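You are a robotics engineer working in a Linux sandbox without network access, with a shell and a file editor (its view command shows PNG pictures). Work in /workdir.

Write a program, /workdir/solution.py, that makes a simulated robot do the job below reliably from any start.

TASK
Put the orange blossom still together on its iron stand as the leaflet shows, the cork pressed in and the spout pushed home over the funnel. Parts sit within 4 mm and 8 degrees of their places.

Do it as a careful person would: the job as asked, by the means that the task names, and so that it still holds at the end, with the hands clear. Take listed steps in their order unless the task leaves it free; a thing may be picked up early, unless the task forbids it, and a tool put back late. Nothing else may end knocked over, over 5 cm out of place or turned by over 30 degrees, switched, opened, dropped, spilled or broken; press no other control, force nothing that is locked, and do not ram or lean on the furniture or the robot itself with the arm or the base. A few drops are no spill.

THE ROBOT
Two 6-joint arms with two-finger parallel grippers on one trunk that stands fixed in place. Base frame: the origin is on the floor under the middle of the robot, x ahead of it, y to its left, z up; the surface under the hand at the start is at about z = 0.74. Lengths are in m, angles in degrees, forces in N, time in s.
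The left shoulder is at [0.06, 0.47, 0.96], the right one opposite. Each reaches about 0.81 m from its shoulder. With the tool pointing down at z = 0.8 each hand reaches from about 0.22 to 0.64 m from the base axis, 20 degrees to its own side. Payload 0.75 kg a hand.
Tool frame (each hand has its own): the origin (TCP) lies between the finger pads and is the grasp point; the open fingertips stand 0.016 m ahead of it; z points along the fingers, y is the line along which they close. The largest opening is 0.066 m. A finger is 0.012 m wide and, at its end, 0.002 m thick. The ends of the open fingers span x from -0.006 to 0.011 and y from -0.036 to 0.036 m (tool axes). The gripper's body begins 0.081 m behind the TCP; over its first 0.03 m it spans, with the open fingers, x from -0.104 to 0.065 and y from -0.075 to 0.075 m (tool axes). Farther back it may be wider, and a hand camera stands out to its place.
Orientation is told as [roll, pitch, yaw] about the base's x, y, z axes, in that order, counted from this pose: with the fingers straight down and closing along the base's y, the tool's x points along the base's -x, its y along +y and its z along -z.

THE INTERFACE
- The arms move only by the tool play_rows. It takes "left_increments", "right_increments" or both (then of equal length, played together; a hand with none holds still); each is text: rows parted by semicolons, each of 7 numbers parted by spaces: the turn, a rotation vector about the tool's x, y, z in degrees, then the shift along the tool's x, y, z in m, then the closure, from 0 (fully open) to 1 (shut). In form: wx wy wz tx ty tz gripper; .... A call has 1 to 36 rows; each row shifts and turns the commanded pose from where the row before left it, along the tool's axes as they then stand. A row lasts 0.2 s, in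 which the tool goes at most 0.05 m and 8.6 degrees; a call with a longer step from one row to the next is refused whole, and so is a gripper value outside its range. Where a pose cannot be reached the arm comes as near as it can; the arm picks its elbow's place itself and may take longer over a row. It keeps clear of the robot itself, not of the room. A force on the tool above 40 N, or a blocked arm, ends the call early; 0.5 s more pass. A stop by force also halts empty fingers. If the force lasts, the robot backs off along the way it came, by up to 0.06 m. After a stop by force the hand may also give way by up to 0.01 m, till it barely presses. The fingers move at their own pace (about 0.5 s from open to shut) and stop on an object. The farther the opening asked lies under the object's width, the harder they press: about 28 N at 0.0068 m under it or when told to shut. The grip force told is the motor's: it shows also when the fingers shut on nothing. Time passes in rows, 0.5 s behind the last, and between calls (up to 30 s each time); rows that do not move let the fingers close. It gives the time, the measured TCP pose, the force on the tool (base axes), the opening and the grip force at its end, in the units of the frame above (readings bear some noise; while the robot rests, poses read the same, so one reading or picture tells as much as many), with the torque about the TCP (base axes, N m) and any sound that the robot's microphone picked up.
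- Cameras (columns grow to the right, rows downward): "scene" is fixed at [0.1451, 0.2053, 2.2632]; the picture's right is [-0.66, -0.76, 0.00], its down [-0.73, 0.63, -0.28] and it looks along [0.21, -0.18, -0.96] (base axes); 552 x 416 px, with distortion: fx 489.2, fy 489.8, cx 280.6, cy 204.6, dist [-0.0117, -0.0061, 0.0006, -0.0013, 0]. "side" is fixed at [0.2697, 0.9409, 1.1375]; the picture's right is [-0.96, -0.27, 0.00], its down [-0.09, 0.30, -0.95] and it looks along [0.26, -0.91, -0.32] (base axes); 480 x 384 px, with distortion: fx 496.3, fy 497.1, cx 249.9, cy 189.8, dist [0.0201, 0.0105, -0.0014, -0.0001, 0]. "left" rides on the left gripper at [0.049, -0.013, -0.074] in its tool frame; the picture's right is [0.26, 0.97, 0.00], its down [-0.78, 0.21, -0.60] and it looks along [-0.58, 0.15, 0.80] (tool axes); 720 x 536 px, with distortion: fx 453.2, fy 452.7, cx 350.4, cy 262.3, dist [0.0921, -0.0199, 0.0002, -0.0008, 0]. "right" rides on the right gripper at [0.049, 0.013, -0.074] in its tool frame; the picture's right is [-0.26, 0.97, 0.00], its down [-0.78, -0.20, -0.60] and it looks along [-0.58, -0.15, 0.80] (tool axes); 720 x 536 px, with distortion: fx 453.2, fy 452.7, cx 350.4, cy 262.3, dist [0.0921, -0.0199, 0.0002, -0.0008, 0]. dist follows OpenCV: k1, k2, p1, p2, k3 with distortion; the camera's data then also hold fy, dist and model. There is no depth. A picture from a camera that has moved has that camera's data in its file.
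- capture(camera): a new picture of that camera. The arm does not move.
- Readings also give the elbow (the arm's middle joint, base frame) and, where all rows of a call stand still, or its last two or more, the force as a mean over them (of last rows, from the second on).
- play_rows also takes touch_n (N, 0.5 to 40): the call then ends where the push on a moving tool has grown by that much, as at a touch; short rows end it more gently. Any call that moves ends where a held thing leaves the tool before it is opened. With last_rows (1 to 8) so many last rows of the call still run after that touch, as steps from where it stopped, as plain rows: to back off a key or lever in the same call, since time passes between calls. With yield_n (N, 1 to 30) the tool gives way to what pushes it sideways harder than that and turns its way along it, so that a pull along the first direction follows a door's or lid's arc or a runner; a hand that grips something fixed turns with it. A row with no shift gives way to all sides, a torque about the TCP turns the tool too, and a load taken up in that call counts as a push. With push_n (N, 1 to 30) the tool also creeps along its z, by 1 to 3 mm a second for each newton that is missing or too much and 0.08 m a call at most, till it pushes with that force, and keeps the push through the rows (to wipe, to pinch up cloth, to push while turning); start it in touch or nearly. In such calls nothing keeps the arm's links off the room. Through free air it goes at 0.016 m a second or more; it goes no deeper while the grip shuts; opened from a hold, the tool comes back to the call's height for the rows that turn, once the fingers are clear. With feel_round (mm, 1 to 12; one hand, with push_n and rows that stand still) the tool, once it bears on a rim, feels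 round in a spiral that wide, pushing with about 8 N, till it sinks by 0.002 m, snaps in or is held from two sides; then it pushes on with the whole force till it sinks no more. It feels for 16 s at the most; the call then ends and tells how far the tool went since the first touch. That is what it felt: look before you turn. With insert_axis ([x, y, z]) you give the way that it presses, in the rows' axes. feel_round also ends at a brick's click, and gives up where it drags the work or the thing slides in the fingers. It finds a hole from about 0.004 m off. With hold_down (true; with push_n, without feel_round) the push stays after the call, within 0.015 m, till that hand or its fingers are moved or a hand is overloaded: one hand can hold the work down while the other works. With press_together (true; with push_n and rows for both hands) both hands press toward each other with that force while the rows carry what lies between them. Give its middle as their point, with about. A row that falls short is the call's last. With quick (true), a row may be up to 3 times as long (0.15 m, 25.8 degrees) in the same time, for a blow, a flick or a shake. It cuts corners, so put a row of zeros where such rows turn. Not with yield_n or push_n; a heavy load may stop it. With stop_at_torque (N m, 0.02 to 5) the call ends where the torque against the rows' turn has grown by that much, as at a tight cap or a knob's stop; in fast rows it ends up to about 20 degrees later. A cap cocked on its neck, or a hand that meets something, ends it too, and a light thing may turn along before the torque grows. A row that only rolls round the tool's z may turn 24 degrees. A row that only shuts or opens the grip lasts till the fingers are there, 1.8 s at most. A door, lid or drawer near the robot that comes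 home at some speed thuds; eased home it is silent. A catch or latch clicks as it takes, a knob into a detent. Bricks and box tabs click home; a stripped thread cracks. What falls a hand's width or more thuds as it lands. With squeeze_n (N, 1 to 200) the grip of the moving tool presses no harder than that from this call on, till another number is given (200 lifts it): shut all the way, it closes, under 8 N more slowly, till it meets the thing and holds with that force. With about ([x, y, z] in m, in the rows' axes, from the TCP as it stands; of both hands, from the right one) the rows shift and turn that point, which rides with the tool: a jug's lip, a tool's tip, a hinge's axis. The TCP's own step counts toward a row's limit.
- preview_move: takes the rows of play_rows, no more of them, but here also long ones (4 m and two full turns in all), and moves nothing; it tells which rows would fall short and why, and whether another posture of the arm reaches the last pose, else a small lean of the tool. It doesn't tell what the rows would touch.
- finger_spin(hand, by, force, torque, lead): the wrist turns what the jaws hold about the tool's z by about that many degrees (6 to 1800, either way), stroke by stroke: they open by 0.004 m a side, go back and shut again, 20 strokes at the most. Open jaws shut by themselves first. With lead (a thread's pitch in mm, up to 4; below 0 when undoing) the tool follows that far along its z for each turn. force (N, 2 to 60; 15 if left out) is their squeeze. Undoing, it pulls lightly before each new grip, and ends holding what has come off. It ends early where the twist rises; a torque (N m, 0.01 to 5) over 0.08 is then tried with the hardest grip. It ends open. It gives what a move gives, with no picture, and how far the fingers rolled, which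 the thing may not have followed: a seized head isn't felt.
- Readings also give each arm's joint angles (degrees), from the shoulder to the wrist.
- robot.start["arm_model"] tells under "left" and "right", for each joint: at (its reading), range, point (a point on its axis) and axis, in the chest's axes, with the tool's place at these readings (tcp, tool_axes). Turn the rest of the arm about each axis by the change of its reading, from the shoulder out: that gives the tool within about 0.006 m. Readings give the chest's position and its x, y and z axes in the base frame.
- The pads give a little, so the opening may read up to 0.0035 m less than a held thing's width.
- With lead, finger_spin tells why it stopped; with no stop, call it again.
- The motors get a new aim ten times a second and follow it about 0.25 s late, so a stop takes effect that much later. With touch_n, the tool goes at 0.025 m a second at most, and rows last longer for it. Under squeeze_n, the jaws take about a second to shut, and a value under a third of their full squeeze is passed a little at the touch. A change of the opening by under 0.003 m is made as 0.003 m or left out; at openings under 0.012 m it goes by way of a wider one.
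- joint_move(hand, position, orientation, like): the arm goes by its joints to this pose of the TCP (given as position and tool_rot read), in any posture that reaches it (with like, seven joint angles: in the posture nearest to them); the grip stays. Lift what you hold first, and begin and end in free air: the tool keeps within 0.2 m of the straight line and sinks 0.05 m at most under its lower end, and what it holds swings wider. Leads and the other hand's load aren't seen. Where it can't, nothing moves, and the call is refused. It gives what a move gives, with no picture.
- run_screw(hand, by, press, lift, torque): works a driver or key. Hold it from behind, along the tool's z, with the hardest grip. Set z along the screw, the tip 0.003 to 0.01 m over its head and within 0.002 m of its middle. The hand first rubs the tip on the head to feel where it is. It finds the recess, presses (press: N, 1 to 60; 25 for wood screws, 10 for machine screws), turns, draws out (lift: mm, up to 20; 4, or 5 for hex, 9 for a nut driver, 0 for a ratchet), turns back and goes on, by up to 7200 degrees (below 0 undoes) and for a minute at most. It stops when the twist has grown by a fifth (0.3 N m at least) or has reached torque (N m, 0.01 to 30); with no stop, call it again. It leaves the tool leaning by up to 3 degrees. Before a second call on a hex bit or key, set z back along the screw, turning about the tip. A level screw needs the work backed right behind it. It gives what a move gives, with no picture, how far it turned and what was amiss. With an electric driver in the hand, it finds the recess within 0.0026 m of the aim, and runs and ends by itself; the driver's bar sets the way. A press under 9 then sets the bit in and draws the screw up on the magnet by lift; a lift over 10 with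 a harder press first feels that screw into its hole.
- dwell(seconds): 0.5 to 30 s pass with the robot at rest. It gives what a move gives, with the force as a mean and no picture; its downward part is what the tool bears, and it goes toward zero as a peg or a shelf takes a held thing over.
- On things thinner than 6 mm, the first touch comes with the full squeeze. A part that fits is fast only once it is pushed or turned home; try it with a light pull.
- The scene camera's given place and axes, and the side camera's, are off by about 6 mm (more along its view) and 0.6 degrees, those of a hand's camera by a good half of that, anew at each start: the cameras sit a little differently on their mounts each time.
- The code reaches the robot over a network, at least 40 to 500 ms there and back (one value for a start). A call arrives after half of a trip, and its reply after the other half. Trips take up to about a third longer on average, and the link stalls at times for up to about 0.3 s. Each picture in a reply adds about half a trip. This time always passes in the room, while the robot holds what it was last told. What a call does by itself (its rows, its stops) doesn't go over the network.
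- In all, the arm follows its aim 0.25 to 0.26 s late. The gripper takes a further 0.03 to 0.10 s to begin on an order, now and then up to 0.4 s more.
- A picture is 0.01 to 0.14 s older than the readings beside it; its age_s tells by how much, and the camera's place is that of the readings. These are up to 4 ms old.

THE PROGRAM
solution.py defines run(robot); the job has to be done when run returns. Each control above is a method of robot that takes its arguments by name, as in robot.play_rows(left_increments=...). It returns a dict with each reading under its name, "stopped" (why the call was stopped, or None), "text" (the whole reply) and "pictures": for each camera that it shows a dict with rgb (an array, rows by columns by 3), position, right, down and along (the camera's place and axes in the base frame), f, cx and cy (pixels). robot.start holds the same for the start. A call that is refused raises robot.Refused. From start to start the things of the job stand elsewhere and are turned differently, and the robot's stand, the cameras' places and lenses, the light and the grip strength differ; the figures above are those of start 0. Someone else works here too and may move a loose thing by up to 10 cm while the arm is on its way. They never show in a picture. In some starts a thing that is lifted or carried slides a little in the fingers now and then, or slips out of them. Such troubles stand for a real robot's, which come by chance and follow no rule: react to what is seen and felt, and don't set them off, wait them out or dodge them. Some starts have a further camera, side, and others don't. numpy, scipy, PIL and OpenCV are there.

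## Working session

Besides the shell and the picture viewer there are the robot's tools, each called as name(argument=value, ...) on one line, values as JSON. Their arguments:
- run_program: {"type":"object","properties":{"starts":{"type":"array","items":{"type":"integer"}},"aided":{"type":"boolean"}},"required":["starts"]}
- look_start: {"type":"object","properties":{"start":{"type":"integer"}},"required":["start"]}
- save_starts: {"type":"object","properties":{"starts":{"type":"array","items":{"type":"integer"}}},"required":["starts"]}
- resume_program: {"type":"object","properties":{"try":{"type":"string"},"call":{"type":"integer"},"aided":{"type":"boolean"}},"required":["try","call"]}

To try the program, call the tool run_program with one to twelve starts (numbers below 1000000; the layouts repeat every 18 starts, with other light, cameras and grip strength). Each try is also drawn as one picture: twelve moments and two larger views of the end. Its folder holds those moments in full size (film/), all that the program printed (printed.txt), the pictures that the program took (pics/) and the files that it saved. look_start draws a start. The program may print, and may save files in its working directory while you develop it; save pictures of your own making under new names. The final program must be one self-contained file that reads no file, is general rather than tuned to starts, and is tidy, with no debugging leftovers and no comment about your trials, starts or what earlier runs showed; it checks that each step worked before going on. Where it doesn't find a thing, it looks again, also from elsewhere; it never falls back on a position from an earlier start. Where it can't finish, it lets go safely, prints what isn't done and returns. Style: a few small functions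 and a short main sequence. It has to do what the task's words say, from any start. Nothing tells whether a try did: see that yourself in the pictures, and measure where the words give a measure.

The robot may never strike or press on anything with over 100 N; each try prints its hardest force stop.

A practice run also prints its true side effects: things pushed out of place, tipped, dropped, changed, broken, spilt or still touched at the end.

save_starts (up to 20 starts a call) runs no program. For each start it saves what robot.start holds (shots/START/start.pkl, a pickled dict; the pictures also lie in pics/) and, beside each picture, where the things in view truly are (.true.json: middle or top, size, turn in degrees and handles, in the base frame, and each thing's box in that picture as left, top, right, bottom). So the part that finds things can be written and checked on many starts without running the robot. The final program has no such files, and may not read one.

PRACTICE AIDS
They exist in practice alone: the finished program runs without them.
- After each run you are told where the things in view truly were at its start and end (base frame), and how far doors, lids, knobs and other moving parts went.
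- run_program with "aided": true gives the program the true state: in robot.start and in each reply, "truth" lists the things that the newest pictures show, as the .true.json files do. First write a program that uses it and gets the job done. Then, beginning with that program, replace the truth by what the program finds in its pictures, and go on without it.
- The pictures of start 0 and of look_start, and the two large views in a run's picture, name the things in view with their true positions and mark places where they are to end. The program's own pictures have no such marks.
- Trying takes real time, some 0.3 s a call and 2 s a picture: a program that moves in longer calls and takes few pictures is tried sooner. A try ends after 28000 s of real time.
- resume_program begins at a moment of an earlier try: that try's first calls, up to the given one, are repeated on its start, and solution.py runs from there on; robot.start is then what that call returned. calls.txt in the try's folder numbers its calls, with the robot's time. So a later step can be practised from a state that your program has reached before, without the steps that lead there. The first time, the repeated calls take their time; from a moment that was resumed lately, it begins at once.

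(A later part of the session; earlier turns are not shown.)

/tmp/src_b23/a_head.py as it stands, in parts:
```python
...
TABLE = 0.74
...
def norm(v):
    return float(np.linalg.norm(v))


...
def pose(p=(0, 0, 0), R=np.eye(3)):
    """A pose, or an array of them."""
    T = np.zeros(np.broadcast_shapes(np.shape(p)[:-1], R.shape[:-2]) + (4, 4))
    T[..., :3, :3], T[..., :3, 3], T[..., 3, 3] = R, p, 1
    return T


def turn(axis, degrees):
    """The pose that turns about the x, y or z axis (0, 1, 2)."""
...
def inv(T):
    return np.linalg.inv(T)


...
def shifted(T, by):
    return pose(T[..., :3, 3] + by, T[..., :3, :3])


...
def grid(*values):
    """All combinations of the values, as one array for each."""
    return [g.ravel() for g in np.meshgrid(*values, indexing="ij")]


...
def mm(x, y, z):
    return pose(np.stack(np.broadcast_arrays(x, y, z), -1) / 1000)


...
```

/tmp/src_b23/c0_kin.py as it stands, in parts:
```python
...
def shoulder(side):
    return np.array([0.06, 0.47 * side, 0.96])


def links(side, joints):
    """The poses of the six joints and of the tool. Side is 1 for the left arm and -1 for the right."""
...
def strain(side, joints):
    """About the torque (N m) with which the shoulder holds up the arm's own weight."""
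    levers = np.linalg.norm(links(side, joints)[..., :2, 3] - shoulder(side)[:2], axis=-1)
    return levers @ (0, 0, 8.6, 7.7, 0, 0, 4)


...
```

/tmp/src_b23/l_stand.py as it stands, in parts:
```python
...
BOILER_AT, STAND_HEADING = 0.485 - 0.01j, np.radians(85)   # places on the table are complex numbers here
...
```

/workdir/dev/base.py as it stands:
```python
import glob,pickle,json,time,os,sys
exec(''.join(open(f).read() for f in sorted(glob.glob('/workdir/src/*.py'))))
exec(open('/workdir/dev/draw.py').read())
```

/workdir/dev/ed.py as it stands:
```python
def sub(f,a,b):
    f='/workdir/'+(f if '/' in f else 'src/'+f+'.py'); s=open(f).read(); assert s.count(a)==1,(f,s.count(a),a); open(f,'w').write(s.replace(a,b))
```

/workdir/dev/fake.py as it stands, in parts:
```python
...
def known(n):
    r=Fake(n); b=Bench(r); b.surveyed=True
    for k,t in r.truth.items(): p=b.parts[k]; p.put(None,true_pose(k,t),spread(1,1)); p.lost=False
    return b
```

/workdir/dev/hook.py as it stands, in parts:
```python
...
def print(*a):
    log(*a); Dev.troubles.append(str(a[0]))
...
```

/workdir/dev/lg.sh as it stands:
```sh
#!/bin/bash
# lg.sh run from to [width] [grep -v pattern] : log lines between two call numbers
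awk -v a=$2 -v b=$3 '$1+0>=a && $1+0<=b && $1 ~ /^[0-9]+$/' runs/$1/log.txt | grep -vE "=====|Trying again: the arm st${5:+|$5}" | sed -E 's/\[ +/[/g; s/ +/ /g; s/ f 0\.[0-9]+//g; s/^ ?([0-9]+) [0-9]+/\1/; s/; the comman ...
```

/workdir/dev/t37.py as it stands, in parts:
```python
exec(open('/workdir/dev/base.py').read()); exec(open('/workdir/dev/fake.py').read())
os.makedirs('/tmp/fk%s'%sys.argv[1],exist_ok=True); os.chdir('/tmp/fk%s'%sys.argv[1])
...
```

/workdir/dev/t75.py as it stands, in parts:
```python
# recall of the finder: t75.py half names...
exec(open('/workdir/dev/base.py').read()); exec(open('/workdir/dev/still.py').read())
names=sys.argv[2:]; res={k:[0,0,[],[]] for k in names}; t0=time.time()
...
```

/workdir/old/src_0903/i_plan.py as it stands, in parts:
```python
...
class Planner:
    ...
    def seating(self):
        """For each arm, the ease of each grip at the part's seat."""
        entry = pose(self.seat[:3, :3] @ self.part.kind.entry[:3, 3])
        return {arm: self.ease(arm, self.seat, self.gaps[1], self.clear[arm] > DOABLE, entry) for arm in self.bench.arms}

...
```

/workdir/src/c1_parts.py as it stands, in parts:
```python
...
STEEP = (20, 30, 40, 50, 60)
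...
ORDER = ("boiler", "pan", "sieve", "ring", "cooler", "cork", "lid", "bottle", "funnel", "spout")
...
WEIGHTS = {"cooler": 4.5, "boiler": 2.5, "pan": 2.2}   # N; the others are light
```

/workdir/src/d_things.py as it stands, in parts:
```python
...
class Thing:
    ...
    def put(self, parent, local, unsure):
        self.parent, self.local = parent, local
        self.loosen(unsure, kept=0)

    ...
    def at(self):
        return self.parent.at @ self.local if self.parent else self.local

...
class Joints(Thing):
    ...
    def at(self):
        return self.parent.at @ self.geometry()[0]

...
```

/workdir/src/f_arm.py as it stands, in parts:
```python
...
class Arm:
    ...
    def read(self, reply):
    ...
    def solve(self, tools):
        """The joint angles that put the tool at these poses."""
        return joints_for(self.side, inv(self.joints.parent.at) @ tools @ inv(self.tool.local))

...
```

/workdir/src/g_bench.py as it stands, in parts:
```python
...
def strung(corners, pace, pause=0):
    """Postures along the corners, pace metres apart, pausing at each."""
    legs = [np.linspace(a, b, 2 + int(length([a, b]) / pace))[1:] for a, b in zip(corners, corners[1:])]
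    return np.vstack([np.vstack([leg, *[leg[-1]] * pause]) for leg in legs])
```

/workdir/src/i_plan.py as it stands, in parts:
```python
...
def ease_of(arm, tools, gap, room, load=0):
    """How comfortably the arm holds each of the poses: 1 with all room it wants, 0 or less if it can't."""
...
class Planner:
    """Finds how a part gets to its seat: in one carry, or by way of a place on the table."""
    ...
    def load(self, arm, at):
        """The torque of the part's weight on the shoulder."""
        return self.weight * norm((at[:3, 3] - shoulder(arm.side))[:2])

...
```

View /workdir/v/m.png

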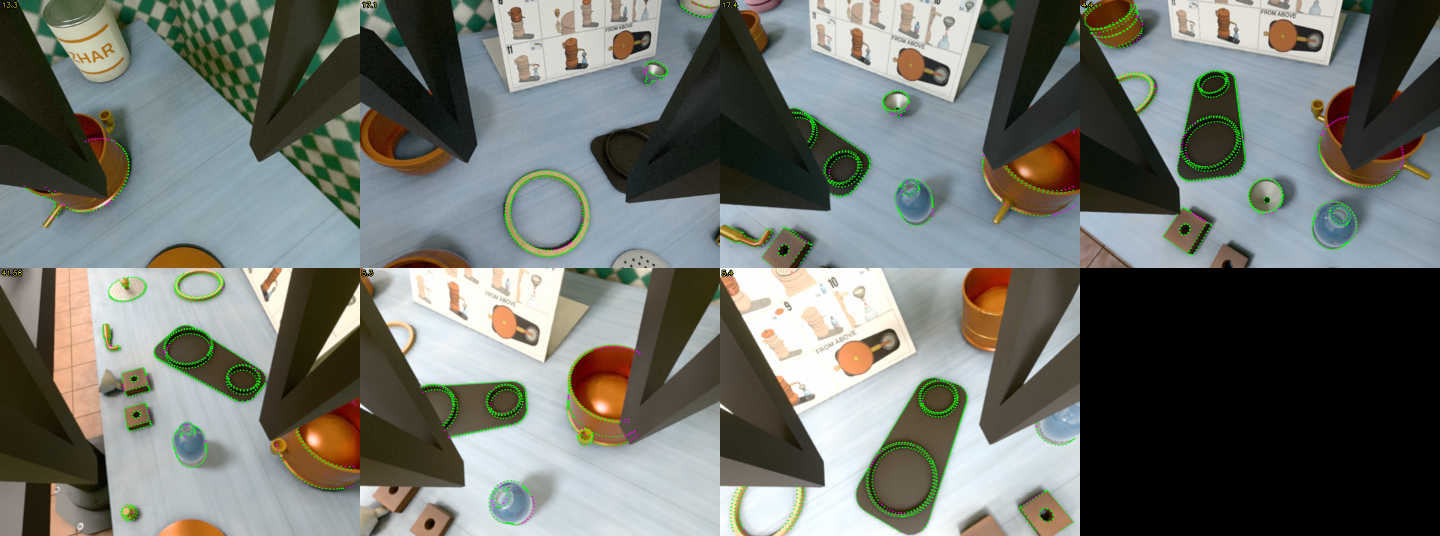

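```bash
cd /workdir && cat > dev/t79.py <<'E'
exec(open('/workdir/dev/base.py').read()); exec(open('/workdir/dev/fake.py').read())
b=known(17)
for p in b.parts.values(): p.put(None,shifted(p.at,(0,0,-1)),0)
around,height,tilt,way,spin=grid(range(0,360,10),[86],STEEP,(90,-90),(0,180))
for x,y in ((0.45,-0.01),(0.47,-0.01),(0.485,-0.01),(0.485,-0.04),(0.5,-0.01),(0.5,0.02),(0.52,-0.01),(0.52,0.02)):
    b.parts['stand'].put(None,pose((x,y,TABLE))@turn(2,85)@mm(60,0,0),0)
    for n in ORDER[:4]: p=b.parts[n]; p.put(b.parts[p.kind.support],p.kind.seat,0)
    p=b.parts['cooler']; p.put(None,pose((0.5,-0.4,TABLE)),0); pl=Planner(b,p); out=[]
    for a in b.arms:
        s=pl.seating[a]; S=strain(a.side,a.solve(pl.seat@pl.grips))+pl.load(a,pl.seat)
        out.append(' '.join('%d:%.2f(%d,S%.1f)'%(t,s[i],around[i],S[i]) for t in STEEP for i in [np.argmax(np.where(tilt==t,s,-9))] if s[i]>0))
    print(x,y,' | '.join(out))
E
python3 dev/t79.py; grep -h "LEG cooler\|LEG pull cooler" runs/023*/log.txt | cut -c1-130
```

```text
0.45 -0.01 20:0.09(100,S11.0) 30:0.61(350,S10.6) 40:0.73(110,S10.4) 50:0.47(0,S10.3) | 20:0.60(100,S10.6) 30:0.96(190,S10.3) 40:0.74(210,S10.0) 50:0.47(90,S9.8)
0.47 -0.01 30:0.21(100,S10.9) 40:0.54(350,S10.7) 50:0.47(0,S10.6) | 20:0.16(100,S10.9) 30:0.68(90,S10.6) 40:0.74(210,S10.3) 50:0.47(90,S10.1)
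0.485 -0.01 40:0.32(110,S10.8) 50:0.46(120,S10.7) | 30:0.37(90,S10.8) 40:0.69(200,S10.5) 50:0.47(90,S10.4)
0.485 -0.04  | 20:0.54(100,S10.6) 30:0.93(90,S10.4) 40:0.74(210,S10.1) 50:0.47(90,S9.9)
0.5 -0.01 40:0.04(350,S11.1) 50:0.27(110,S10.9) | 30:0.06(90,S11.1) 40:0.39(200,S10.8) 50:0.47(90,S10.6)
0.5 0.02 30:0.27(100,S10.9) 40:0.60(350,S10.6) 50:0.47(0,S10.5) | 50:0.06(80,S11.1)
0.52 -0.01  | 40:0.06(80,S11.1) 50:0.29(200,S10.9)
0.52 0.02 40:0.27(110,S10.9) 50:0.46(120,S10.7) | 
526 1132 LEG cooler right ease 0.90 to pan tilt 30 az -92 -> tilt 30 az 45
568 1223 LEG cooler right ease 0.96 to pan tilt 30 az -98 -> tilt 30 az 35
457  968 LEG pull cooler right [ 780.8 -442.6] 14 [ 712.9 -516.1] 14
476 1000 LEG cooler right ease 0.74 to pan tilt 40 az -48 -> tilt 40 az 35
539 1113 LEG cooler right ease 0.87 to pan tilt 30 az 71 -> tilt 30 az 75
385  890 LEG cooler right ease 0.96 to [ 611. -555.] tilt 20 az 76 -> tilt 20 az -30
409  940 LEG cooler right ease 0.96 to pan tilt 30 az 40 -> tilt 30 az 72
489 1041 LEG cooler right ease 0.73 to [ 614.8 -390. ] tilt 40 az -22 -> tilt 40 az 50
510 1082 LEG cooler right ease 0.74 to [ 614.8 -390. ] tilt 40 az -45 -> tilt 40 az 60
556 1170 LEG cooler right ease 0.77 to pan tilt 30 az -111 -> tilt 30 az 58
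589 1238 LEG cooler right ease 1.00 to pan tilt 20 az 77 -> tilt 20 az 98
625 1332 LEG cooler left ease 0.95 to pan tilt 39 az -49 -> tilt 29 az -22
 60  183 LEG cooler right ease 0.96 to [ 625.9 -435.8] tilt 20 az 79 -> tilt 20 az 50
427  861 LEG pull cooler right [ 720.6 -259.4] 173 [ 662.  -246.7] 173
446  889 LEG cooler right ease 0.85 to [ 585. -284.] tilt 30 az 65 -> tilt 30 az 10
468  927 LEG cooler right ease 0.96 to pan tilt 30 az 102 -> tilt 30 az 60
320  654 LEG cooler right ease 0.85 to [ 608. -355.] tilt 20 az 79 -> tilt 20 az 60
350  701 LEG cooler right ease 0.53 to pan tilt 40 az 70 -> tilt 40 az -23
395  778 LEG cooler right ease 0.73 to pan tilt 40 az 79 -> tilt 40 az -13
321  700 LEG cooler right ease 0.96 to pan tilt 30 az 65 -> tilt 30 az 66
332  706 LEG cooler right ease 0.96 to pan tilt 30 az 50 -> tilt 30 az 70
```

```bash
cd /workdir && cat > /tmp/e8.py <<'E'
import sys; sys.path.insert(0,'/workdir/dev')
from ed import sub
sub('l_stand','BOILER_AT, STAND_HEADING = 0.485 - 0.01j, np.radians(85)   #','BOILER_AT, STAND_HEADING = 0.48 - 0.035j, np.radians(85)   #')
sub('i_plan','STRONGEST = 11.1                 # N m with which a shoulder still moves up\n','')
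sub('c0_kin','''np.array([110, 67, 150, 165, 122, 168])
''','''np.array([110, 67, 150, 165, 122, 168])
STRONGEST = 11.1   # N m with which a shoulder still moves up
''')
sub('f_arm','''    def balls(self, angles''','''    def reserve(self, angles, weight, place):
        """The shoulder's strength that is left with a weight at a place: 1 is enough, 0 is none."""
        lever = np.linalg.norm((place - shoulder(self.side))[..., :2], axis=-1)
        return (STRONGEST - strain(self.side, angles) - weight * lever) / 0.8

    def balls(self, angles''')
sub('i_plan','''def ease_of(arm, tools, gap, room, load=0):''','''def ease_of(arm, tools, gap, room, weight=0, place=None):''')
sub('i_plan','''    if load:
        ease = np.minimum(ease, (STRONGEST - strain(arm.side, angles) - load) / 0.8)
''','''    if weight:
        ease = np.minimum(ease, arm.reserve(angles, weight, place))
''')
sub('i_plan','''    def load(self, arm, at):
        """The torque of the part's weight on the shoulder."""
        return self.weight * norm((at[:3, 3] - shoulder(arm.side))[:2])

''','')
sub('i_plan','lifting * self.load(arm, at))','lifting * self.weight, at[:3, 3])')
sub('i_plan','self.room, self.load(arm, at))','self.room, self.weight, at[:3, 3])')
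sub('g_bench','''            places = arm.balls(strung(corners, 0.015), gap, load)[0]
''','''            path = strung(corners, 0.015)
            places = arm.balls(path, gap, load)[0]
''')
sub('g_bench','''            if free.min() > least - 0.006 and cost''','''            if arm.held is not None:
                middles = (links(arm.side, path)[:, 6] @ inv(arm.grip))[:, :3, 3]
                cost += 0.1 * np.maximum(0.8 - arm.reserve(path, WEIGHTS.get(arm.held.name, 0), middles), 0).sum()
            if free.min() > least - 0.006 and cost''')
E
python3 /tmp/e8.py; (OMP_NUM_THREADS=1 python3 dev/t37.py 0 1 2 3 4 5 6 7 8 > /tmp/f0.txt 2>&1 &) ; (OMP_NUM_THREADS=1 python3 dev/t37.py 9 10 11 12 13 14 15 16 17 > /tmp/f1.txt 2>&1 &) ; bash dev/lg.sh 023_start36 340 402 210 'grip' | head -70
```

```text
341 go l 46 at [614 497 864] miss [4.1 6. 16.3] 2.0d sag [0.2 -0.6 0.3 0. -0.4 0.1] F [2.5 1. 1.6] gap 40.6
342 look l pan 0.74 stand 0.74 sieve 0.82 funne 0.77 ring 0.82 spout 0.74 | err [11.1 -4.9 0.5] tilt 0.2/0.0
343 go l 5 at [609 483 822] miss [-0.5 -1.6 -0.7] 0.2d sag [-0. -0.5 -0. 0.2 -0.1 -0.2] F [2.7 0.6 2.1] gap 40.6
344 look l pan 0.67 sieve 0.82 funne 0.78 stand 0.75 | err [11.2 -4.8 0.6] tilt 0.2/0.0
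345 go l 3 at [609 479 807] miss [-0.7 0.1 -0.5] 0.4d sag [0. -0.3 -0.4 -0.1 0.2 0.4] F [2. 0.9 1.3] gap 40.6
346 go l 2 at [613 478 801] miss [2.3 0.6 1.2] 0.1d sag [0.1 -0.6 0.4 -0.1 -0.2 0.3] F [-7.9 -0.1 0.7] gap 40.6
347 go l 1 at [607 475 794] miss [-4.3 -2.4 -5.9] 0.8d sag [0. -0.6 -0.4 -0.1 0. 0. ] F [9.1 1.7 -2. ] gap 40.6
348 go l 2 at [613 476 801] miss [2.1 -1.6 1.3] 0.0d sag [-0.2 -0.8 0.3 0.1 -0.3 -0.3] F [-0.7 -0.9 -2.9] gap 40.6
350 go l 6 at [610 477 826] miss [-3.4 0.6 -5.9] 0.7d sag [-0.2 -1. -0.5 0.2 0.1 -0. ] F [-1.1 -0.8 -6.1] gap 7.0
351 look l pan 0.70 funne 0.76 | err [10.3 -5.7 -0.8] tilt 0.4/0.0 pad [-0.9 -0.3 2.1 -0.1 -0.3 1.5]
352 go l 32 at [478 52 988] miss [2.7 -0.1 42.4] 4.1d sag [-0.3 0.4 1.4 1.1 -0.8 -0.5] F [3.3 -2. 19.7] gap 6.9
353 go r 14 at [419 -128 953] miss [0.6 2.4 -1.6] 1.2d sag [0.4 -0.9 -0.6 -1.1 0.4 1.6] F [-4.1 -3.9 0.5] gap 66.0
354 look r pan 0.16 boile 0.66 ring 0.43 stand 0.82 bottl 0.63 funne 0.45 sieve 0.83 spout 0.79 | err [5.9 -52.9 60.1] tilt 4.3/54.0 rel [-0.8 -50.2 60.9] off [5.4 -1.9 96.4] pad [-0.9 -0.3 2.1 -0.1 -0.3 1.5]
355 look l pan 0.13 boile 0.09 spout 0.82 funne 0.69 bottl 0.32 cork 0.77 cork 0.85 | err [6.1 -52.7 60.3] tilt 4.5/53.0 rel [-0.6 -50.1 61.2] off [5.6 -1.8 96.7] pad [-0.9 -0.3 2.1 -0.2 -0.3 1.5]
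356 look r pan 0.16 boile 0.49 ring 0.37 stand 0.71 funne 0.38 bottl 0.55 sieve 0.72 LOST ring,funnel | err [6.2 -52.9 60. ] tilt 4.5/53.0 rel [-0.2 -50.4 60.9] off [5.7 -2.4 96.4] pad [-0.9 -0.3 2.1 -0.2 -0.3 
357 look l pan 0.16 boile 0.08 spout 0.70 funne 0.77 bottl 0.34 cork 0.79 cork 0.87 LOST ring,funnel | err [10.1 -48.2 70.8] tilt 4.4/52.0 rel [4.7 -38.6 77.9] off [5.6 -2.6 96.4] pad [-0.9 -0.3 2.1 -0.2 -0.3 1
358 look r pan 0.16 boile 0.63 stand 0.69 bottl 0.65 sieve 0.72 LOST ring,funnel | err [10.2 -47.3 71.9] tilt 4.4/52.0 rel [5.7 -42.2 74.2] off [5.6 -14.7 93. ] pad [-0.9 -0.3 2.1 -0.2 -0.3 1.5]
359 look l pan 0.15 boile 0.08 funne 0.72 spout 0.69 bottl 0.38 cork 0.76 LOST ring,funnel | err [11.2 -47.5 71.8] tilt 4.3/52.0 rel [6.6 -42.4 74.1] off [5.5 -14.8 93. ] pad [-0.9 -0.3 2.1 -0.2 -0.3 1.5]
359 Trying again: the pan doesn't show over its seat.
361 go l 5 at [478 51 998] miss [1.3 2.5 -6.4] 1.1d sag [-0.2 -1.1 -0.3 0.8 -0.1 0. ] F [-9.8 9.8 -6.8] gap 6.6
362 look l pan 0.16 boile 0.08 spout 0.83 funne 0.71 bottl 0.11 cork 0.68 LOST ring,funnel | err [10.4 -50. 65.1] tilt 3.5/54.0 rel [5.8 -50.9 62.4] pad [-0.9 -0.3 2.1 -0.2 -0.3 1.5]
363 STOP stopped in row 22 (left hand): the held thing left the tool
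366 go l 10 at [502 464 909] miss [-1. 1.1 2.9] 0.5d sag [0.1 -0.2 -0.1 -0.3 -0.1 0.2] F [-0.2 -1.3 -3.9] gap 12.0
367 go r 14 at [315 -472 1104] miss [-5.8 -2.6 4. ] 1.8d sag [0.9 0.8 -1.3 -0.9 0.5 0.8] F [4.5 0.6 2.7] gap 66.0
368 go l 17 at [543 490 1013] miss [0.6 2.1 0. ] 0.5d sag [0.2 -0.6 0.4 -0. -0.5 0. ] F [-5.1 0.3 -1.2] gap 66.0
369 look l stand 0.65 boile 0.65 sieve 0.59 +pan +ring LOST funnel | err [7.7 -4.6 -2.5] tilt 0.4/0.0
370 go l 8 at [619 317 1014] miss [1.9 -1.6 -0.1] 0.5d sag [0. -1. 1.2 0.2 -0.5 0.2] F [-3.1 1.4 0.1] gap 66.0
371 look l ring 0.76 stand 0.64 pan 0.79 boile 0.68 spout 0.87 bottl 0.70 LOST funnel | err [7.9 -4.4 -1.7] tilt 0.5/0.0
372 go l 22 at [309 470 1098] miss [-8.3 -1.5 -2.3] 1.2d sag [-0.1 1.3 -1.1 -0.1 0.6 -0.1] F [3.3 -0.5 2.1] gap 66.0
373 go r 22 at [559 -55 998] miss [-0.2 5.7 -11.1] 1.1d sag [0.4 -0.9 0.1 -0.4 -0. 0.6] F [-6.6 -6.2 -0.9] gap 66.0
374 look r boile 0.64 LOST funnel | err [7.9 -4.6 -1.6] tilt 0.4/0.0
375 go r 21 at [321 -472 1100] miss [-1.4 -3.2 -1.4] 1.2d sag [1.5 0. -1. -1. 1.1 1.2] F [4.2 0. 2.4] gap 66.0
376 go l 9 at [365 470 1091] miss [4.6 1.7 -2.2] 1.1d sag [0.1 -0.3 0.1 -0.1 -0.2 0.2] F [-4.9 -1.1 -3. ] gap 66.0
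377 look l pan 0.74 sieve 0.84 +funnel | err [8.3 -4.3 -1.2] tilt 0.3/0.0
378 go l 14 at [446 428 944] miss [-0.7 0.2 -2. ] 0.3d sag [0.2 -0.3 -0.3 -0.3 0.2 0.3] F [0.7 0.7 2.4] gap 66.0
379 look l ring 0.50 stand 0.80 funne 0.74 sieve 0.82 +pan | err [10.9 -4.9 -2.2] tilt 0.2/0.0
379 LEG pan left ease 1.00 to boiler tilt 15 az -69 -> tilt 20 az -89
380 go l 10 at [537 432 847] miss [2.6 -1.5 1. ] 0.1d sag [-0. -0.7 0.6 -0.1 -0.3 -0.2] F [-6.5 0. 0.8] gap 40.0
381 look l pan 0.74 | err [10.7 -4.8 -1.9] tilt 0.1/0.0
382 go l 3 at [534 427 818] miss [-2.7 0.4 -2.4] 0.2d sag [0. -0.6 -0.1 -0.3 -0. 0.1] F [1.1 0.2 2. ] gap 40.0
383 go l 1 at [535 426 818] miss [-1.1 -0.6 -1.6] 0.3d sag [0. -0.6 -0.3 -0.2 0.1 0. ] F [-6.1 0.5 0.7] gap 40.0
384 look l pan 0.70 | err [10.7 -4.8 -1.8] tilt 0.2/0.0
385 go l 3 at [540 425 806] miss [2.1 1.3 1.5] 0.2d sag [0.2 -0.7 0.3 -0.1 -0.3 0.1] F [-5.7 0.5 2.1] gap 40.0
386 go l 3 at [538 421 797] miss [-0.6 -0.6 0.4] 0.4d sag [0.1 -0.4 -0.2 0. 0.3 0.1] F [2.2 0.5 2.2] gap 40.0
388 go l 6 at [536 420 821] miss [-1.5 -0.4 -4.8] 0.5d sag [0.1 -0.9 -0.4 0. 0.5 0.1] F [0.1 0.7 -5.7] gap 7.5
389 look l pan 0.71 | err [10.5 -4.6 -2.4] tilt 3.9/4.0 pad [-0.7 0. -0.4 3.8 0.7 -1.4]
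390 go l 26 at [482 72 942] miss [0. 3.1 -0.1] 1.0d sag [0. -0.9 -0.2 0.8 -0.3 -0.3] F [-9.3 7.1 -4.1] gap 7.5
391 go r 16 at [446 -128 954] miss [-6. 6. -4.7] 1.9d sag [0.6 -0.8 -0.4 -0.6 0.2 1.4] F [-5.7 -3.6 0.2] gap 66.0
392 look r pan 0.71 boile 0.71 sieve 0.86 ring 0.86 bottl 0.74 | err [5.6 -3.1 0.8] tilt 4.6/4.0 rel [1.1 1.5 -1. ] off [0.9 11.9 55.7] pad [-0.4 0. -2.4 4. 0.7 -1. ]
393 look l stand 0.80 pan 0.69 boile 0.70 | err [5.7 -3.8 0.6] tilt 4.4/4.0 rel [1.3 1.1 -1. ] off [1.1 11.4 55.7] pad [-0.3 -0.2 -1.5 3.6 0.6 -1.1]
393 offset 56.4 7.1 turned 0.1
394 go l 5 at [483 65 916] miss [0.9 1.8 -1. ] 0.2d sag [0.2 -0.9 -0.5 0.9 -0.1 -0.3] F [1.7 -1.1 -0.7] gap 7.5
395 go r 27 at [340 -44 922] miss [-0.6 3.1 1.2] 1.2d sag [0.1 -1. -0.4 1.5 0.1 -1.5] F [2.3 6.7 -0.7] gap 66.0
396 look r pan 0.65 ring 0.87 boile 0.71 | err [4.1 -3.3 0.7] tilt 4.4/4.0 rel [0.1 1. -0.2] off [2.5 9.2 26.3] pad [0.2 0. -2. 3.7 1.2 -0.7]
397 look l pan 0.70 stand 0.77 boile 0.74 | err [5.4 -4.2 1.3] tilt 4.3/4.0 rel [-0.6 0.9 0.5] off [2.2 8.9 26. ] pad [0.1 -0.1 -1.5 3.8 0.7 -1.5]
397 offset 26.1 6.4 turned 4.9
398 go l 3 at [479 52 911] miss [-0.4 -1.6 0.4] 0.4d sag [0.2 -1. -0.3 0.6 -0.1 -0.1] F [-10. 8.3 -3.9] gap 7.5
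399 look r pan 0.72 ring 0.87 boile 0.74 | err [5.2 -4.5 1.5] tilt 1.7/2.0 rel [-0.7 0.6 0.9] off [-0.7 -1.3 20.4] pad [0.2 0.1 -1.4 3.8 0.4 -1.5]
400 look l stand 0.78 pan 0.71 boile 0.66 | err [5.3 -3.9 -0. ] tilt 1.6/2.0 rel [-0.6 1.2 -0.3] off [-0.6 -1.6 20.2] pad [0.1 0. -1.4 3.8 0.5 -1.6]
400 offset 20.2 1.8 turned 0.4
401 go l 2 at [478 54 907] miss [-0.6 -0.1 -2. ] 0.5d sag [0.1 -1. -0.2 0.8 -0.1 -0.2] F [-3.1 2.1 -2.3] gap 7.5
402 look r pan 0.73 ring 0.87 boile 0.73 | err [6.5 -4.2 0.5] tilt 1.6/2.0 rel [0.5 0.9 0.3] off [-1.6 0.2 13.8] pad [0.2 0.1 -1.3 3.7 0.6 -1.4]
```

```bash
cd /workdir; cat /tmp/f0.txt /tmp/f1.txt; ps aux | grep t37 | head; wc -l src/*
```

```text
agent     9060  0.0  0.0   4320  2616 ?        S    12:09   0:00 grep t37
   121 src/a_head.py
   160 src/b_shape.py
    76 src/c0_kin.py
    97 src/c1_parts.py
   136 src/d_things.py
   216 src/e_view.py
   135 src/f_arm.py
   214 src/g_bench.py
   161 src/h_find.py
   201 src/i_plan.py
   147 src/j_hands.py
   242 src/k_seat.py
   175 src/l_stand.py
   120 src/m_main.py
  2201 total
```

```bash
cd /workdir; cat src/a_head.py src/b_shape.py src/c0_kin.py
```

```text
"""Puts the orange blossom still together on its iron stand, in the leaflet's order."""
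import copy
import itertools
from collections import namedtuple

import cv2
import numpy as np
from scipy.spatial import ConvexHull, cKDTree
from scipy.spatial.distance import cdist
from scipy.spatial.transform import Rotation

TABLE = 0.74
UP = np.array([0.0, 0.0, 1.0])


class Trouble(Exception):
    """A step did not go as it should."""


class Failure(Exception):
    """A step went wrong too often to try it again."""


# ---------------------------------------------------------------- poses (4 x 4 matrices; m, degrees)

def unit(v):
    v = np.asarray(v, float)
    return v / (np.linalg.norm(v, axis=-1, keepdims=True) + 1e-12)


def norm(v):
    return float(np.linalg.norm(v))


def wrap(degrees):
    return (degrees + 180) % 360 - 180


def pose(p=(0, 0, 0), R=np.eye(3)):
    """A pose, or an array of them."""
    T = np.zeros(np.broadcast_shapes(np.shape(p)[:-1], R.shape[:-2]) + (4, 4))
    T[..., :3, :3], T[..., :3, 3], T[..., 3, 3] = R, p, 1
    return T


def turn(axis, degrees):
    """The pose that turns about the x, y or z axis (0, 1, 2)."""
    c, s = np.cos(np.radians(degrees)), np.sin(np.radians(degrees))
    i, j = (axis + 1) % 3, (axis + 2) % 3
    T = pose(np.zeros(np.shape(degrees) + (3,)))
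    T[..., i, i], T[..., i, j], T[..., j, i], T[..., j, j] = c, -s, s, c
    return T


def inv(T):
    return np.linalg.inv(T)


def apply(T, points):
    points = np.asarray(points, float)
    return points @ np.swapaxes(T[..., :3, :3], -1, -2) + (T[..., None, :3, 3] if T.ndim > 2 else T[:3, 3])


def shifted(T, by):
    return pose(T[..., :3, 3] + by, T[..., :3, :3])


def nudged(T, step):
    """T shifted by step[:3] and turned about its own origin by the rotation vector step[3:]."""
    return pose(T[:3, 3] + step[:3], cv2.Rodrigues(np.asarray(step[3:], float))[0] @ T[:3, :3])


def change(A, B):
    """The step that nudges pose A into pose B."""
    return np.r_[B[:3, 3] - A[:3, 3], Rotation.from_matrix(B[:3, :3] @ A[:3, :3].T).as_rotvec()]


def heading(v):
    return float(np.degrees(np.arctan2(v[1], v[0])))


def level(degrees):
    return turn(2, degrees)[:3, 0]


def angle(a, b):
    return float(np.degrees(np.arccos(np.clip(unit(a) @ unit(b), -1, 1))))


def between(A, B, shares):
    """Poses on the straight way from A to B."""
    steps = np.outer(shares, change(A, B))
    return pose(A[:3, 3] + steps[:, :3], Rotation.from_rotvec(steps[:, 3:]).as_matrix() @ A[:3, :3])


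def pointing(azimuth, tilt, spin=0):
    """A tool that leans from straight down towards the azimuth, its camera on the lower side unless spun."""
    return turn(2, azimuth) @ turn(1, 180 - np.asarray(tilt, float)) @ turn(2, spin)


def grid(*values):
    """All combinations of the values, as one array for each."""
    return [g.ravel() for g in np.meshgrid(*values, indexing="ij")]


def distinct(*columns):
    """The numbers of the rows that don't repeat an earlier one."""
    return np.sort(np.unique(np.c_[*columns], axis=0, return_index=True)[1])


def mm(x, y, z):
    return pose(np.stack(np.broadcast_arrays(x, y, z), -1) / 1000)


def frame(z, x=(1, 0, 0), p=(0, 0, 0)):
    """A pose with the given z axis, its x axis as near to x as can be."""
    z = unit(z)
    y = np.cross(z, x)
    y = unit(y if norm(y) > 1e-6 else np.cross(z, (0, 1, 0)))
    return pose(p, np.c_[np.cross(y, z), y, z])


# ---------------------------------------------------------------- shapes

BACKGROUND, COPPER, BRASS, CORK, WOOD, IRON, TIN, GLASS, HAND, UNKNOWN = range(10)
# How each material differs from the table in redness, warmth and darkness: just across its outline, and all over.
LOOKS = np.array([[0, 0, 0], [.28, .46, 0], [.14, .44, 0], [.15, .31, 0], [.21, .28, .15],
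                  [.04, .08, .6], [.05, .1, 0], [-.03, -.05, .03], [.03, .06, .65], [0, 0, 0]])
FILLS = np.array([[0, 0, .03], [.34, .66, .45], [.2, .57, .3], [.16, .35, .1], [.23, .34, .4],
                  [.12, .29, .8], [.06, .12, .08], [-.08, -.09, .2]])
Lathe = namedtuple("Lathe", "profile stuff at")
Prism = namedtuple("Prism", "bottom top stuff")


def lathe(profile, stuff, at=(0, 0, 0), axis=(0, 0, 1)):
    """A turned piece; its profile (radius, height in mm) runs outward, up and back in."""
    return Lathe(np.array(profile, float) / 1000, stuff, frame(axis, p=np.array(at) / 1000))


def band(radius, height, thick):
    ring = [(radius - 1, height - thick / 2), (radius + .3, height - thick / 2), (radius + .3, height + thick / 2),
            (radius - 1, height + thick / 2)]
    return lathe(ring, BRASS)


def pipe(points, radius, stuff):
    """A bent tube through the points (mm)."""
    points = np.array(points, float)
    return [lathe([(radius, -.3), (radius, norm(b - a) + .3)], stuff, a, b - a) for a, b in zip(points, points[1:])]


def prism(outline, low, high, stuff):
    """A convex slab over an anticlockwise outline (mm)."""
    bottom, top = (np.c_[outline, np.full(len(outline), z)] / 1000 for z in (low, high))
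    return Prism(bottom, top, stuff)


def rounded(corners, radius):
    """The outline that runs round anticlockwise corners at a distance."""
    corners = np.array(corners, float)
    outward = [heading(b - a) - 90 for a, b in zip(np.roll(corners, 1, 0), corners)]
    return np.array([c + radius * level(t)[:2] for c, a, b in zip(corners, outward, np.roll(outward, -1))
                     for t in np.linspace(a, a + (b - a) % 360, 5)])


def thinned(points, apart):
    return points[np.unique(np.round(points / apart), axis=0, return_index=True)[1]]


def filled(outline, steps):
    """An outline and ever smaller copies of it, which cover what lies inside."""
    middle = outline.mean(0)
    return np.vstack([middle + share * (outline - middle) for share in np.arange(1, steps + 1) / steps])


def skin(piece):
    """Points all over a turned piece."""
    line = np.vstack([np.linspace(a, b, 2 + int(norm(b - a) / 0.005)) for a, b in zip(piece.profile, piece.profile[1:])])
    phi, i = grid(np.linspace(0, 2 * np.pi, 120), range(len(line)))
    return apply(piece.at, np.c_[line[i, 0] * np.cos(phi), line[i, 0] * np.sin(phi), line[i, 1]])


class Shape:
    """Turned pieces and convex slabs, which can be hit by rays and tell where their edges show."""

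    def __init__(self, *pieces):
        self.lathes = [p for p in pieces if isinstance(p, Lathe)]
        self.prisms = [p for p in pieces if isinstance(p, Prism)]
        self.planes = []
        ridges = [np.vstack(list(self._ridges(p))) for p in self.prisms]
        self.seams = np.vstack([s for p in self.lathes for s in self._circles(p)] + ridges)
        faces = [filled(s[s[:, 2] > s[:, 2].max() - 1e-4, :3], 6) for s in ridges]
        self.skin = thinned(np.vstack([self.seams[:, :3], *map(skin, self.lathes), *faces]), 0.003)
        self.middle = (self.seams[:, :3].min(0) + self.seams[:, :3].max(0)) / 2
        self.radius = np.linalg.norm(self.seams[:, :3] - self.middle, axis=1).max() + 0.001

    @staticmethod
    def _seam(points, tangents, before, after, convex):
        """Rows of: point, tangent, the normals on both sides, convex or not, number along the seam."""
        n = len(points)
        return np.c_[points, *(np.broadcast_to(v, (n, 3)) for v in (tangents, before, after)),
                     np.full(n, convex), np.arange(n)]

    def _circles(self, piece):
        steps = unit(np.diff(piece.profile, axis=0))
        for i, (r, z) in enumerate(piece.profile):
            a, b = steps[max(i - 1, 0)], steps[min(i, len(steps) - 1)]
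            if r > 1e-4:
                phi = np.linspace(0, 2 * np.pi, int(2000 * np.pi * r), endpoint=False)
                out = np.c_[np.cos(phi), np.sin(phi), 0 * phi] @ piece.at[:3, :3].T
                axis = piece.at[:3, 2]
                yield self._seam(piece.at[:3, 3] + r * out + z * axis, np.cross(axis, out), a[1] * out - a[0] * axis,
                                 b[1] * out - b[0] * axis, a[0] * b[1] >= a[1] * b[0])

    def _ridges(self, piece):
        bottom, top = piece.bottom, piece.top
        following = np.roll(np.arange(len(top)), -1)
        sides = unit(np.cross(bottom[following] - bottom, top - bottom))
        up = unit(np.cross(top[1] - top[0], top[2] - top[1]))
        normals = np.vstack([sides, up, -up])
        self.planes.append((normals, (normals * np.vstack([bottom, top[0], bottom[0]])).sum(1)))
        for i, j in enumerate(following):
            for a, b, m, n in ((bottom[i], bottom[j], sides[i], -up), (top[i], top[j], sides[i], up),
                               (bottom[j], top[j], sides[i], sides[j])):
                count = max(1, int(1000 * norm(b - a)))
                yield self._seam(a + np.outer((np.arange(count) + .5) / count, b - a), unit(b - a), m, n, True)

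    def edges(self, eye, stride):
        """Outlines and creases as seen from eye, stride mm apart: points, tangents and outward directions."""
        s = self.seams[(self.seams[:, 13] + stride // 2) % stride == 0]
        front = [((eye - s[:, :3]) * s[:, k:k + 3]).sum(1) > 0 for k in (6, 9)]
        crease = (s[:, 6:9] * s[:, 9:12]).sum(1) < 0.6
        s = s[(front[0] != front[1]) & (s[:, 12] > 0) | front[0] & front[1] & crease]
        found = [np.c_[s[:, :6], unit(s[:, 6:9] + s[:, 9:12])]]
        for piece in self.lathes:
            x, y, z = apply(inv(piece.at), eye)
            for a, b in zip(piece.profile, piece.profile[1:]):
                dr, dz = unit(b - a)
                cosine = (dz * a[0] + dr * (z - a[1])) / (dz * np.hypot(x, y) + 1e-12)
                count = round(1000 * norm(b - a) / stride)
                if dz > 0.02 and abs(cosine) < 1 and count:
                    line = a + np.outer((np.arange(count) + .5) / count, b - a)
                    for phi in np.arctan2(y, x) + np.arccos(cosine) * np.array([1, -1]):
                        plane = np.array([piece.at[:3, :2] @ [np.cos(phi), np.sin(phi)], piece.at[:3, 2]])
                        ways = np.r_[[dr, dz] @ plane, [dz, -dr] @ plane]
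                        found.append(np.c_[piece.at[:3, 3] + line @ plane, np.tile(ways, (count, 1))])
        return np.vstack(found)

    def cast(self, eye, rays):
        """How far each unit ray from eye runs till it hits, and the material there."""
        far, stuff = np.full(len(rays), np.inf), np.zeros(len(rays), int)
        offset = self.middle - eye
        near = np.flatnonzero(offset @ offset - np.maximum(rays @ offset, 0) ** 2 < self.radius ** 2)
        if len(near):
            hits = [(self._hit_lathe(p, eye, rays[near]), p.stuff) for p in self.lathes]
            hits += [(self._hit_prism(*planes, eye, rays[near]), p.stuff) for p, planes in zip(self.prisms, self.planes)]
            depths = np.array([h[0] for h in hits])
            far[near] = depths.min(0)
            stuff[near] = np.array([h[1] for h in hits])[depths.argmin(0)]
        return far, stuff

    @staticmethod
    def _hit_lathe(piece, eye, rays):
        o, d = apply(inv(piece.at), eye), (rays @ piece.at[:3, :3]).T[:, :, None]
        (r0, z0), (r1, z1) = piece.profile[:-1].T, piece.profile[1:].T
        z1 = np.where(abs(z1 - z0) < 1e-6, z0 + 1e-6, z1)
        slope = (r1 - r0) / (z1 - z0)
        r, dr = r0 + slope * (o[2] - z0), slope * d[2]
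        a, b, c = d[0] ** 2 + d[1] ** 2 - dr ** 2, o[0] * d[0] + o[1] * d[1] - r * dr, o[0] ** 2 + o[1] ** 2 - r ** 2
        with np.errstate(all="ignore"):
            t = (-b + np.sqrt(b * b - a * c) * np.array([-1, 1])[:, None, None]) / a
            share = (o[2] + t * d[2] - z0) / (z1 - z0)
            return np.where((t > 0.005) & (share >= 0) & (share <= 1), t, np.inf).min((0, 2))

    @staticmethod
    def _hit_prism(normals, offsets, eye, rays):
        rate = rays @ normals.T + 1e-12
        t = (offsets - normals @ eye) / rate
        enter, leave = np.where(rate < 0, t, 0).max(1), np.where(rate > 0, t, np.inf).min(1)
        return np.where(enter < leave, enter, np.inf)



# ---------------------------------------------------------------- the arms' geometry

# Joint by joint: the axis it turns about and the link that follows it.
LINKS = ((2, (0, 0, 0)), (1, (0.06, 0, 0.3)), (1, (0, 0, 0.3)), (2, (0, 0, 0)), (1, (0, 0, 0)), (2, (0, 0, 0.1998)))
UPPER_ARM, FOREARM, WRIST_TO_TCP = (norm(LINKS[i][1]) for i in (1, 2, 5))
BEND = np.degrees(np.arctan2(0.06, 0.3))
# The joint angles that are used: within the ranges, and away from a straight elbow or wrist.
LOWEST, HIGHEST = np.array([-110, -70, 24, -165, 12, -168]), np.array([110, 67, 150, 165, 122, 168])
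STRONGEST = 11.1   # N m with which a shoulder still moves up


def shoulder(side):
    return np.array([0.06, 0.47 * side, 0.96])


def links(side, joints):
    """The poses of the six joints and of the tool. Side is 1 for the left arm and -1 for the right."""
    joints = np.asarray(joints, float)
    T, poses = pose(shoulder(side)), []
    for i, (axis, link) in enumerate(LINKS):
        T = T @ turn(axis, joints[..., i] * (-side if axis == 2 else 1))
        poses.append(T)
        T = T @ pose(link)
    return np.stack([*poses, T], -3)


def joint_slopes(side, joints):
    """How the tool is nudged by a radian of each joint."""
    poses = links(side, joints)
    axes = np.array([T[:3, axis] * (-side if axis == 2 else 1) for T, (axis, _) in zip(poses, LINKS)])
    return np.c_[np.cross(axes, poses[6, :3, 3] - poses[:6, :3, 3]), axes].T


def joints_for(side, tool):
    """The joint angles for tool poses; out of reach, the elbow comes out straight."""
    x, y, z = np.moveaxis(tool[..., :3, 3] - WRIST_TO_TCP * tool[..., :3, 2] - shoulder(side), -1, 0)
    d = np.sqrt(x * x + y * y + z * z)
    swing = np.degrees(np.arctan2(y, x))
    inner = np.arccos(np.clip((UPPER_ARM ** 2 + d * d - FOREARM ** 2) / (2 * UPPER_ARM * d), -1, 1))
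    lift = np.degrees(np.arctan2(np.hypot(x, y), z) - inner) - BEND
    elbow = np.degrees(np.arccos(np.clip((d * d - UPPER_ARM ** 2 - FOREARM ** 2) / (2 * UPPER_ARM * FOREARM), -1, 1))) + BEND
    M = turn(1, -lift - elbow) @ turn(2, -swing) @ tool
    wrist = np.degrees([np.arctan2(M[..., 1, 2], M[..., 0, 2]), np.arccos(np.clip(M[..., 2, 2], -1, 1)),
                        np.arctan2(M[..., 2, 1], -M[..., 2, 0])])
    return np.stack([-side * swing, lift, elbow, -side * wrist[0], wrist[1], -side * wrist[2]], -1)


def strain(side, joints):
    """About the torque (N m) with which the shoulder holds up the arm's own weight."""
    levers = np.linalg.norm(links(side, joints)[..., :2, 3] - shoulder(side)[:2], axis=-1)
    return levers @ (0, 0, 8.6, 7.7, 0, 0, 4)


def finger(side):
    def end(x0, x1, y0, y1, z):
        return np.array([(x0, side * y0, z), (x1, side * y0, z), (x1, side * y1, z), (x0, side * y1, z)])[::side] / 1000
    return Prism(end(-30.3, 25, 8, 37.8, -65), end(-1.2, 8.9, 0, 1.5, 16.1), HAND)


def hand_balls(side, gap):
    """Balls that fill the hand, the fingers' first: rows of x, y, z in the tool's frame, radius and room wanted."""
    balls = [(*(f.top[i] + share * (f.bottom[i] - f.top[i]) + (0, way * gap / 2, 0)), 0.004 * share, 0.003 + 0.012 * share)
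             for way in (1, -1) for f in [finger(way)] for i in range(4) for share in (0, .06, .14, .25, .4, .55, .7, .85, 1)]
    body = [(0, y, -96, 23) for y in range(-58, 59, 29)] + [(56, -13 * side, -83, 14), (36, -13 * side, -100, 12)]
    body += [(-82, 0, -97, 28), (-45, 0, -115, 16), (0, 0, -130, 30), (0, 0, -165, 36), (0, 0, -200, 42)]
    return np.vstack([balls, np.c_[body, np.full(len(body), 20)] / 1000])


FINGER_BALLS = 72
FOREARM_BALLS = np.array([(0, 0, z, 0.036, 0.03) for z in np.arange(0, 0.27, 0.045)])


def camera_mount(side):
    return frame((-0.5774, 0.1528 * side, 0.802), (0.2563 * side, 0.9666, 0), (0.0487, -0.013 * side, -0.0737))
```

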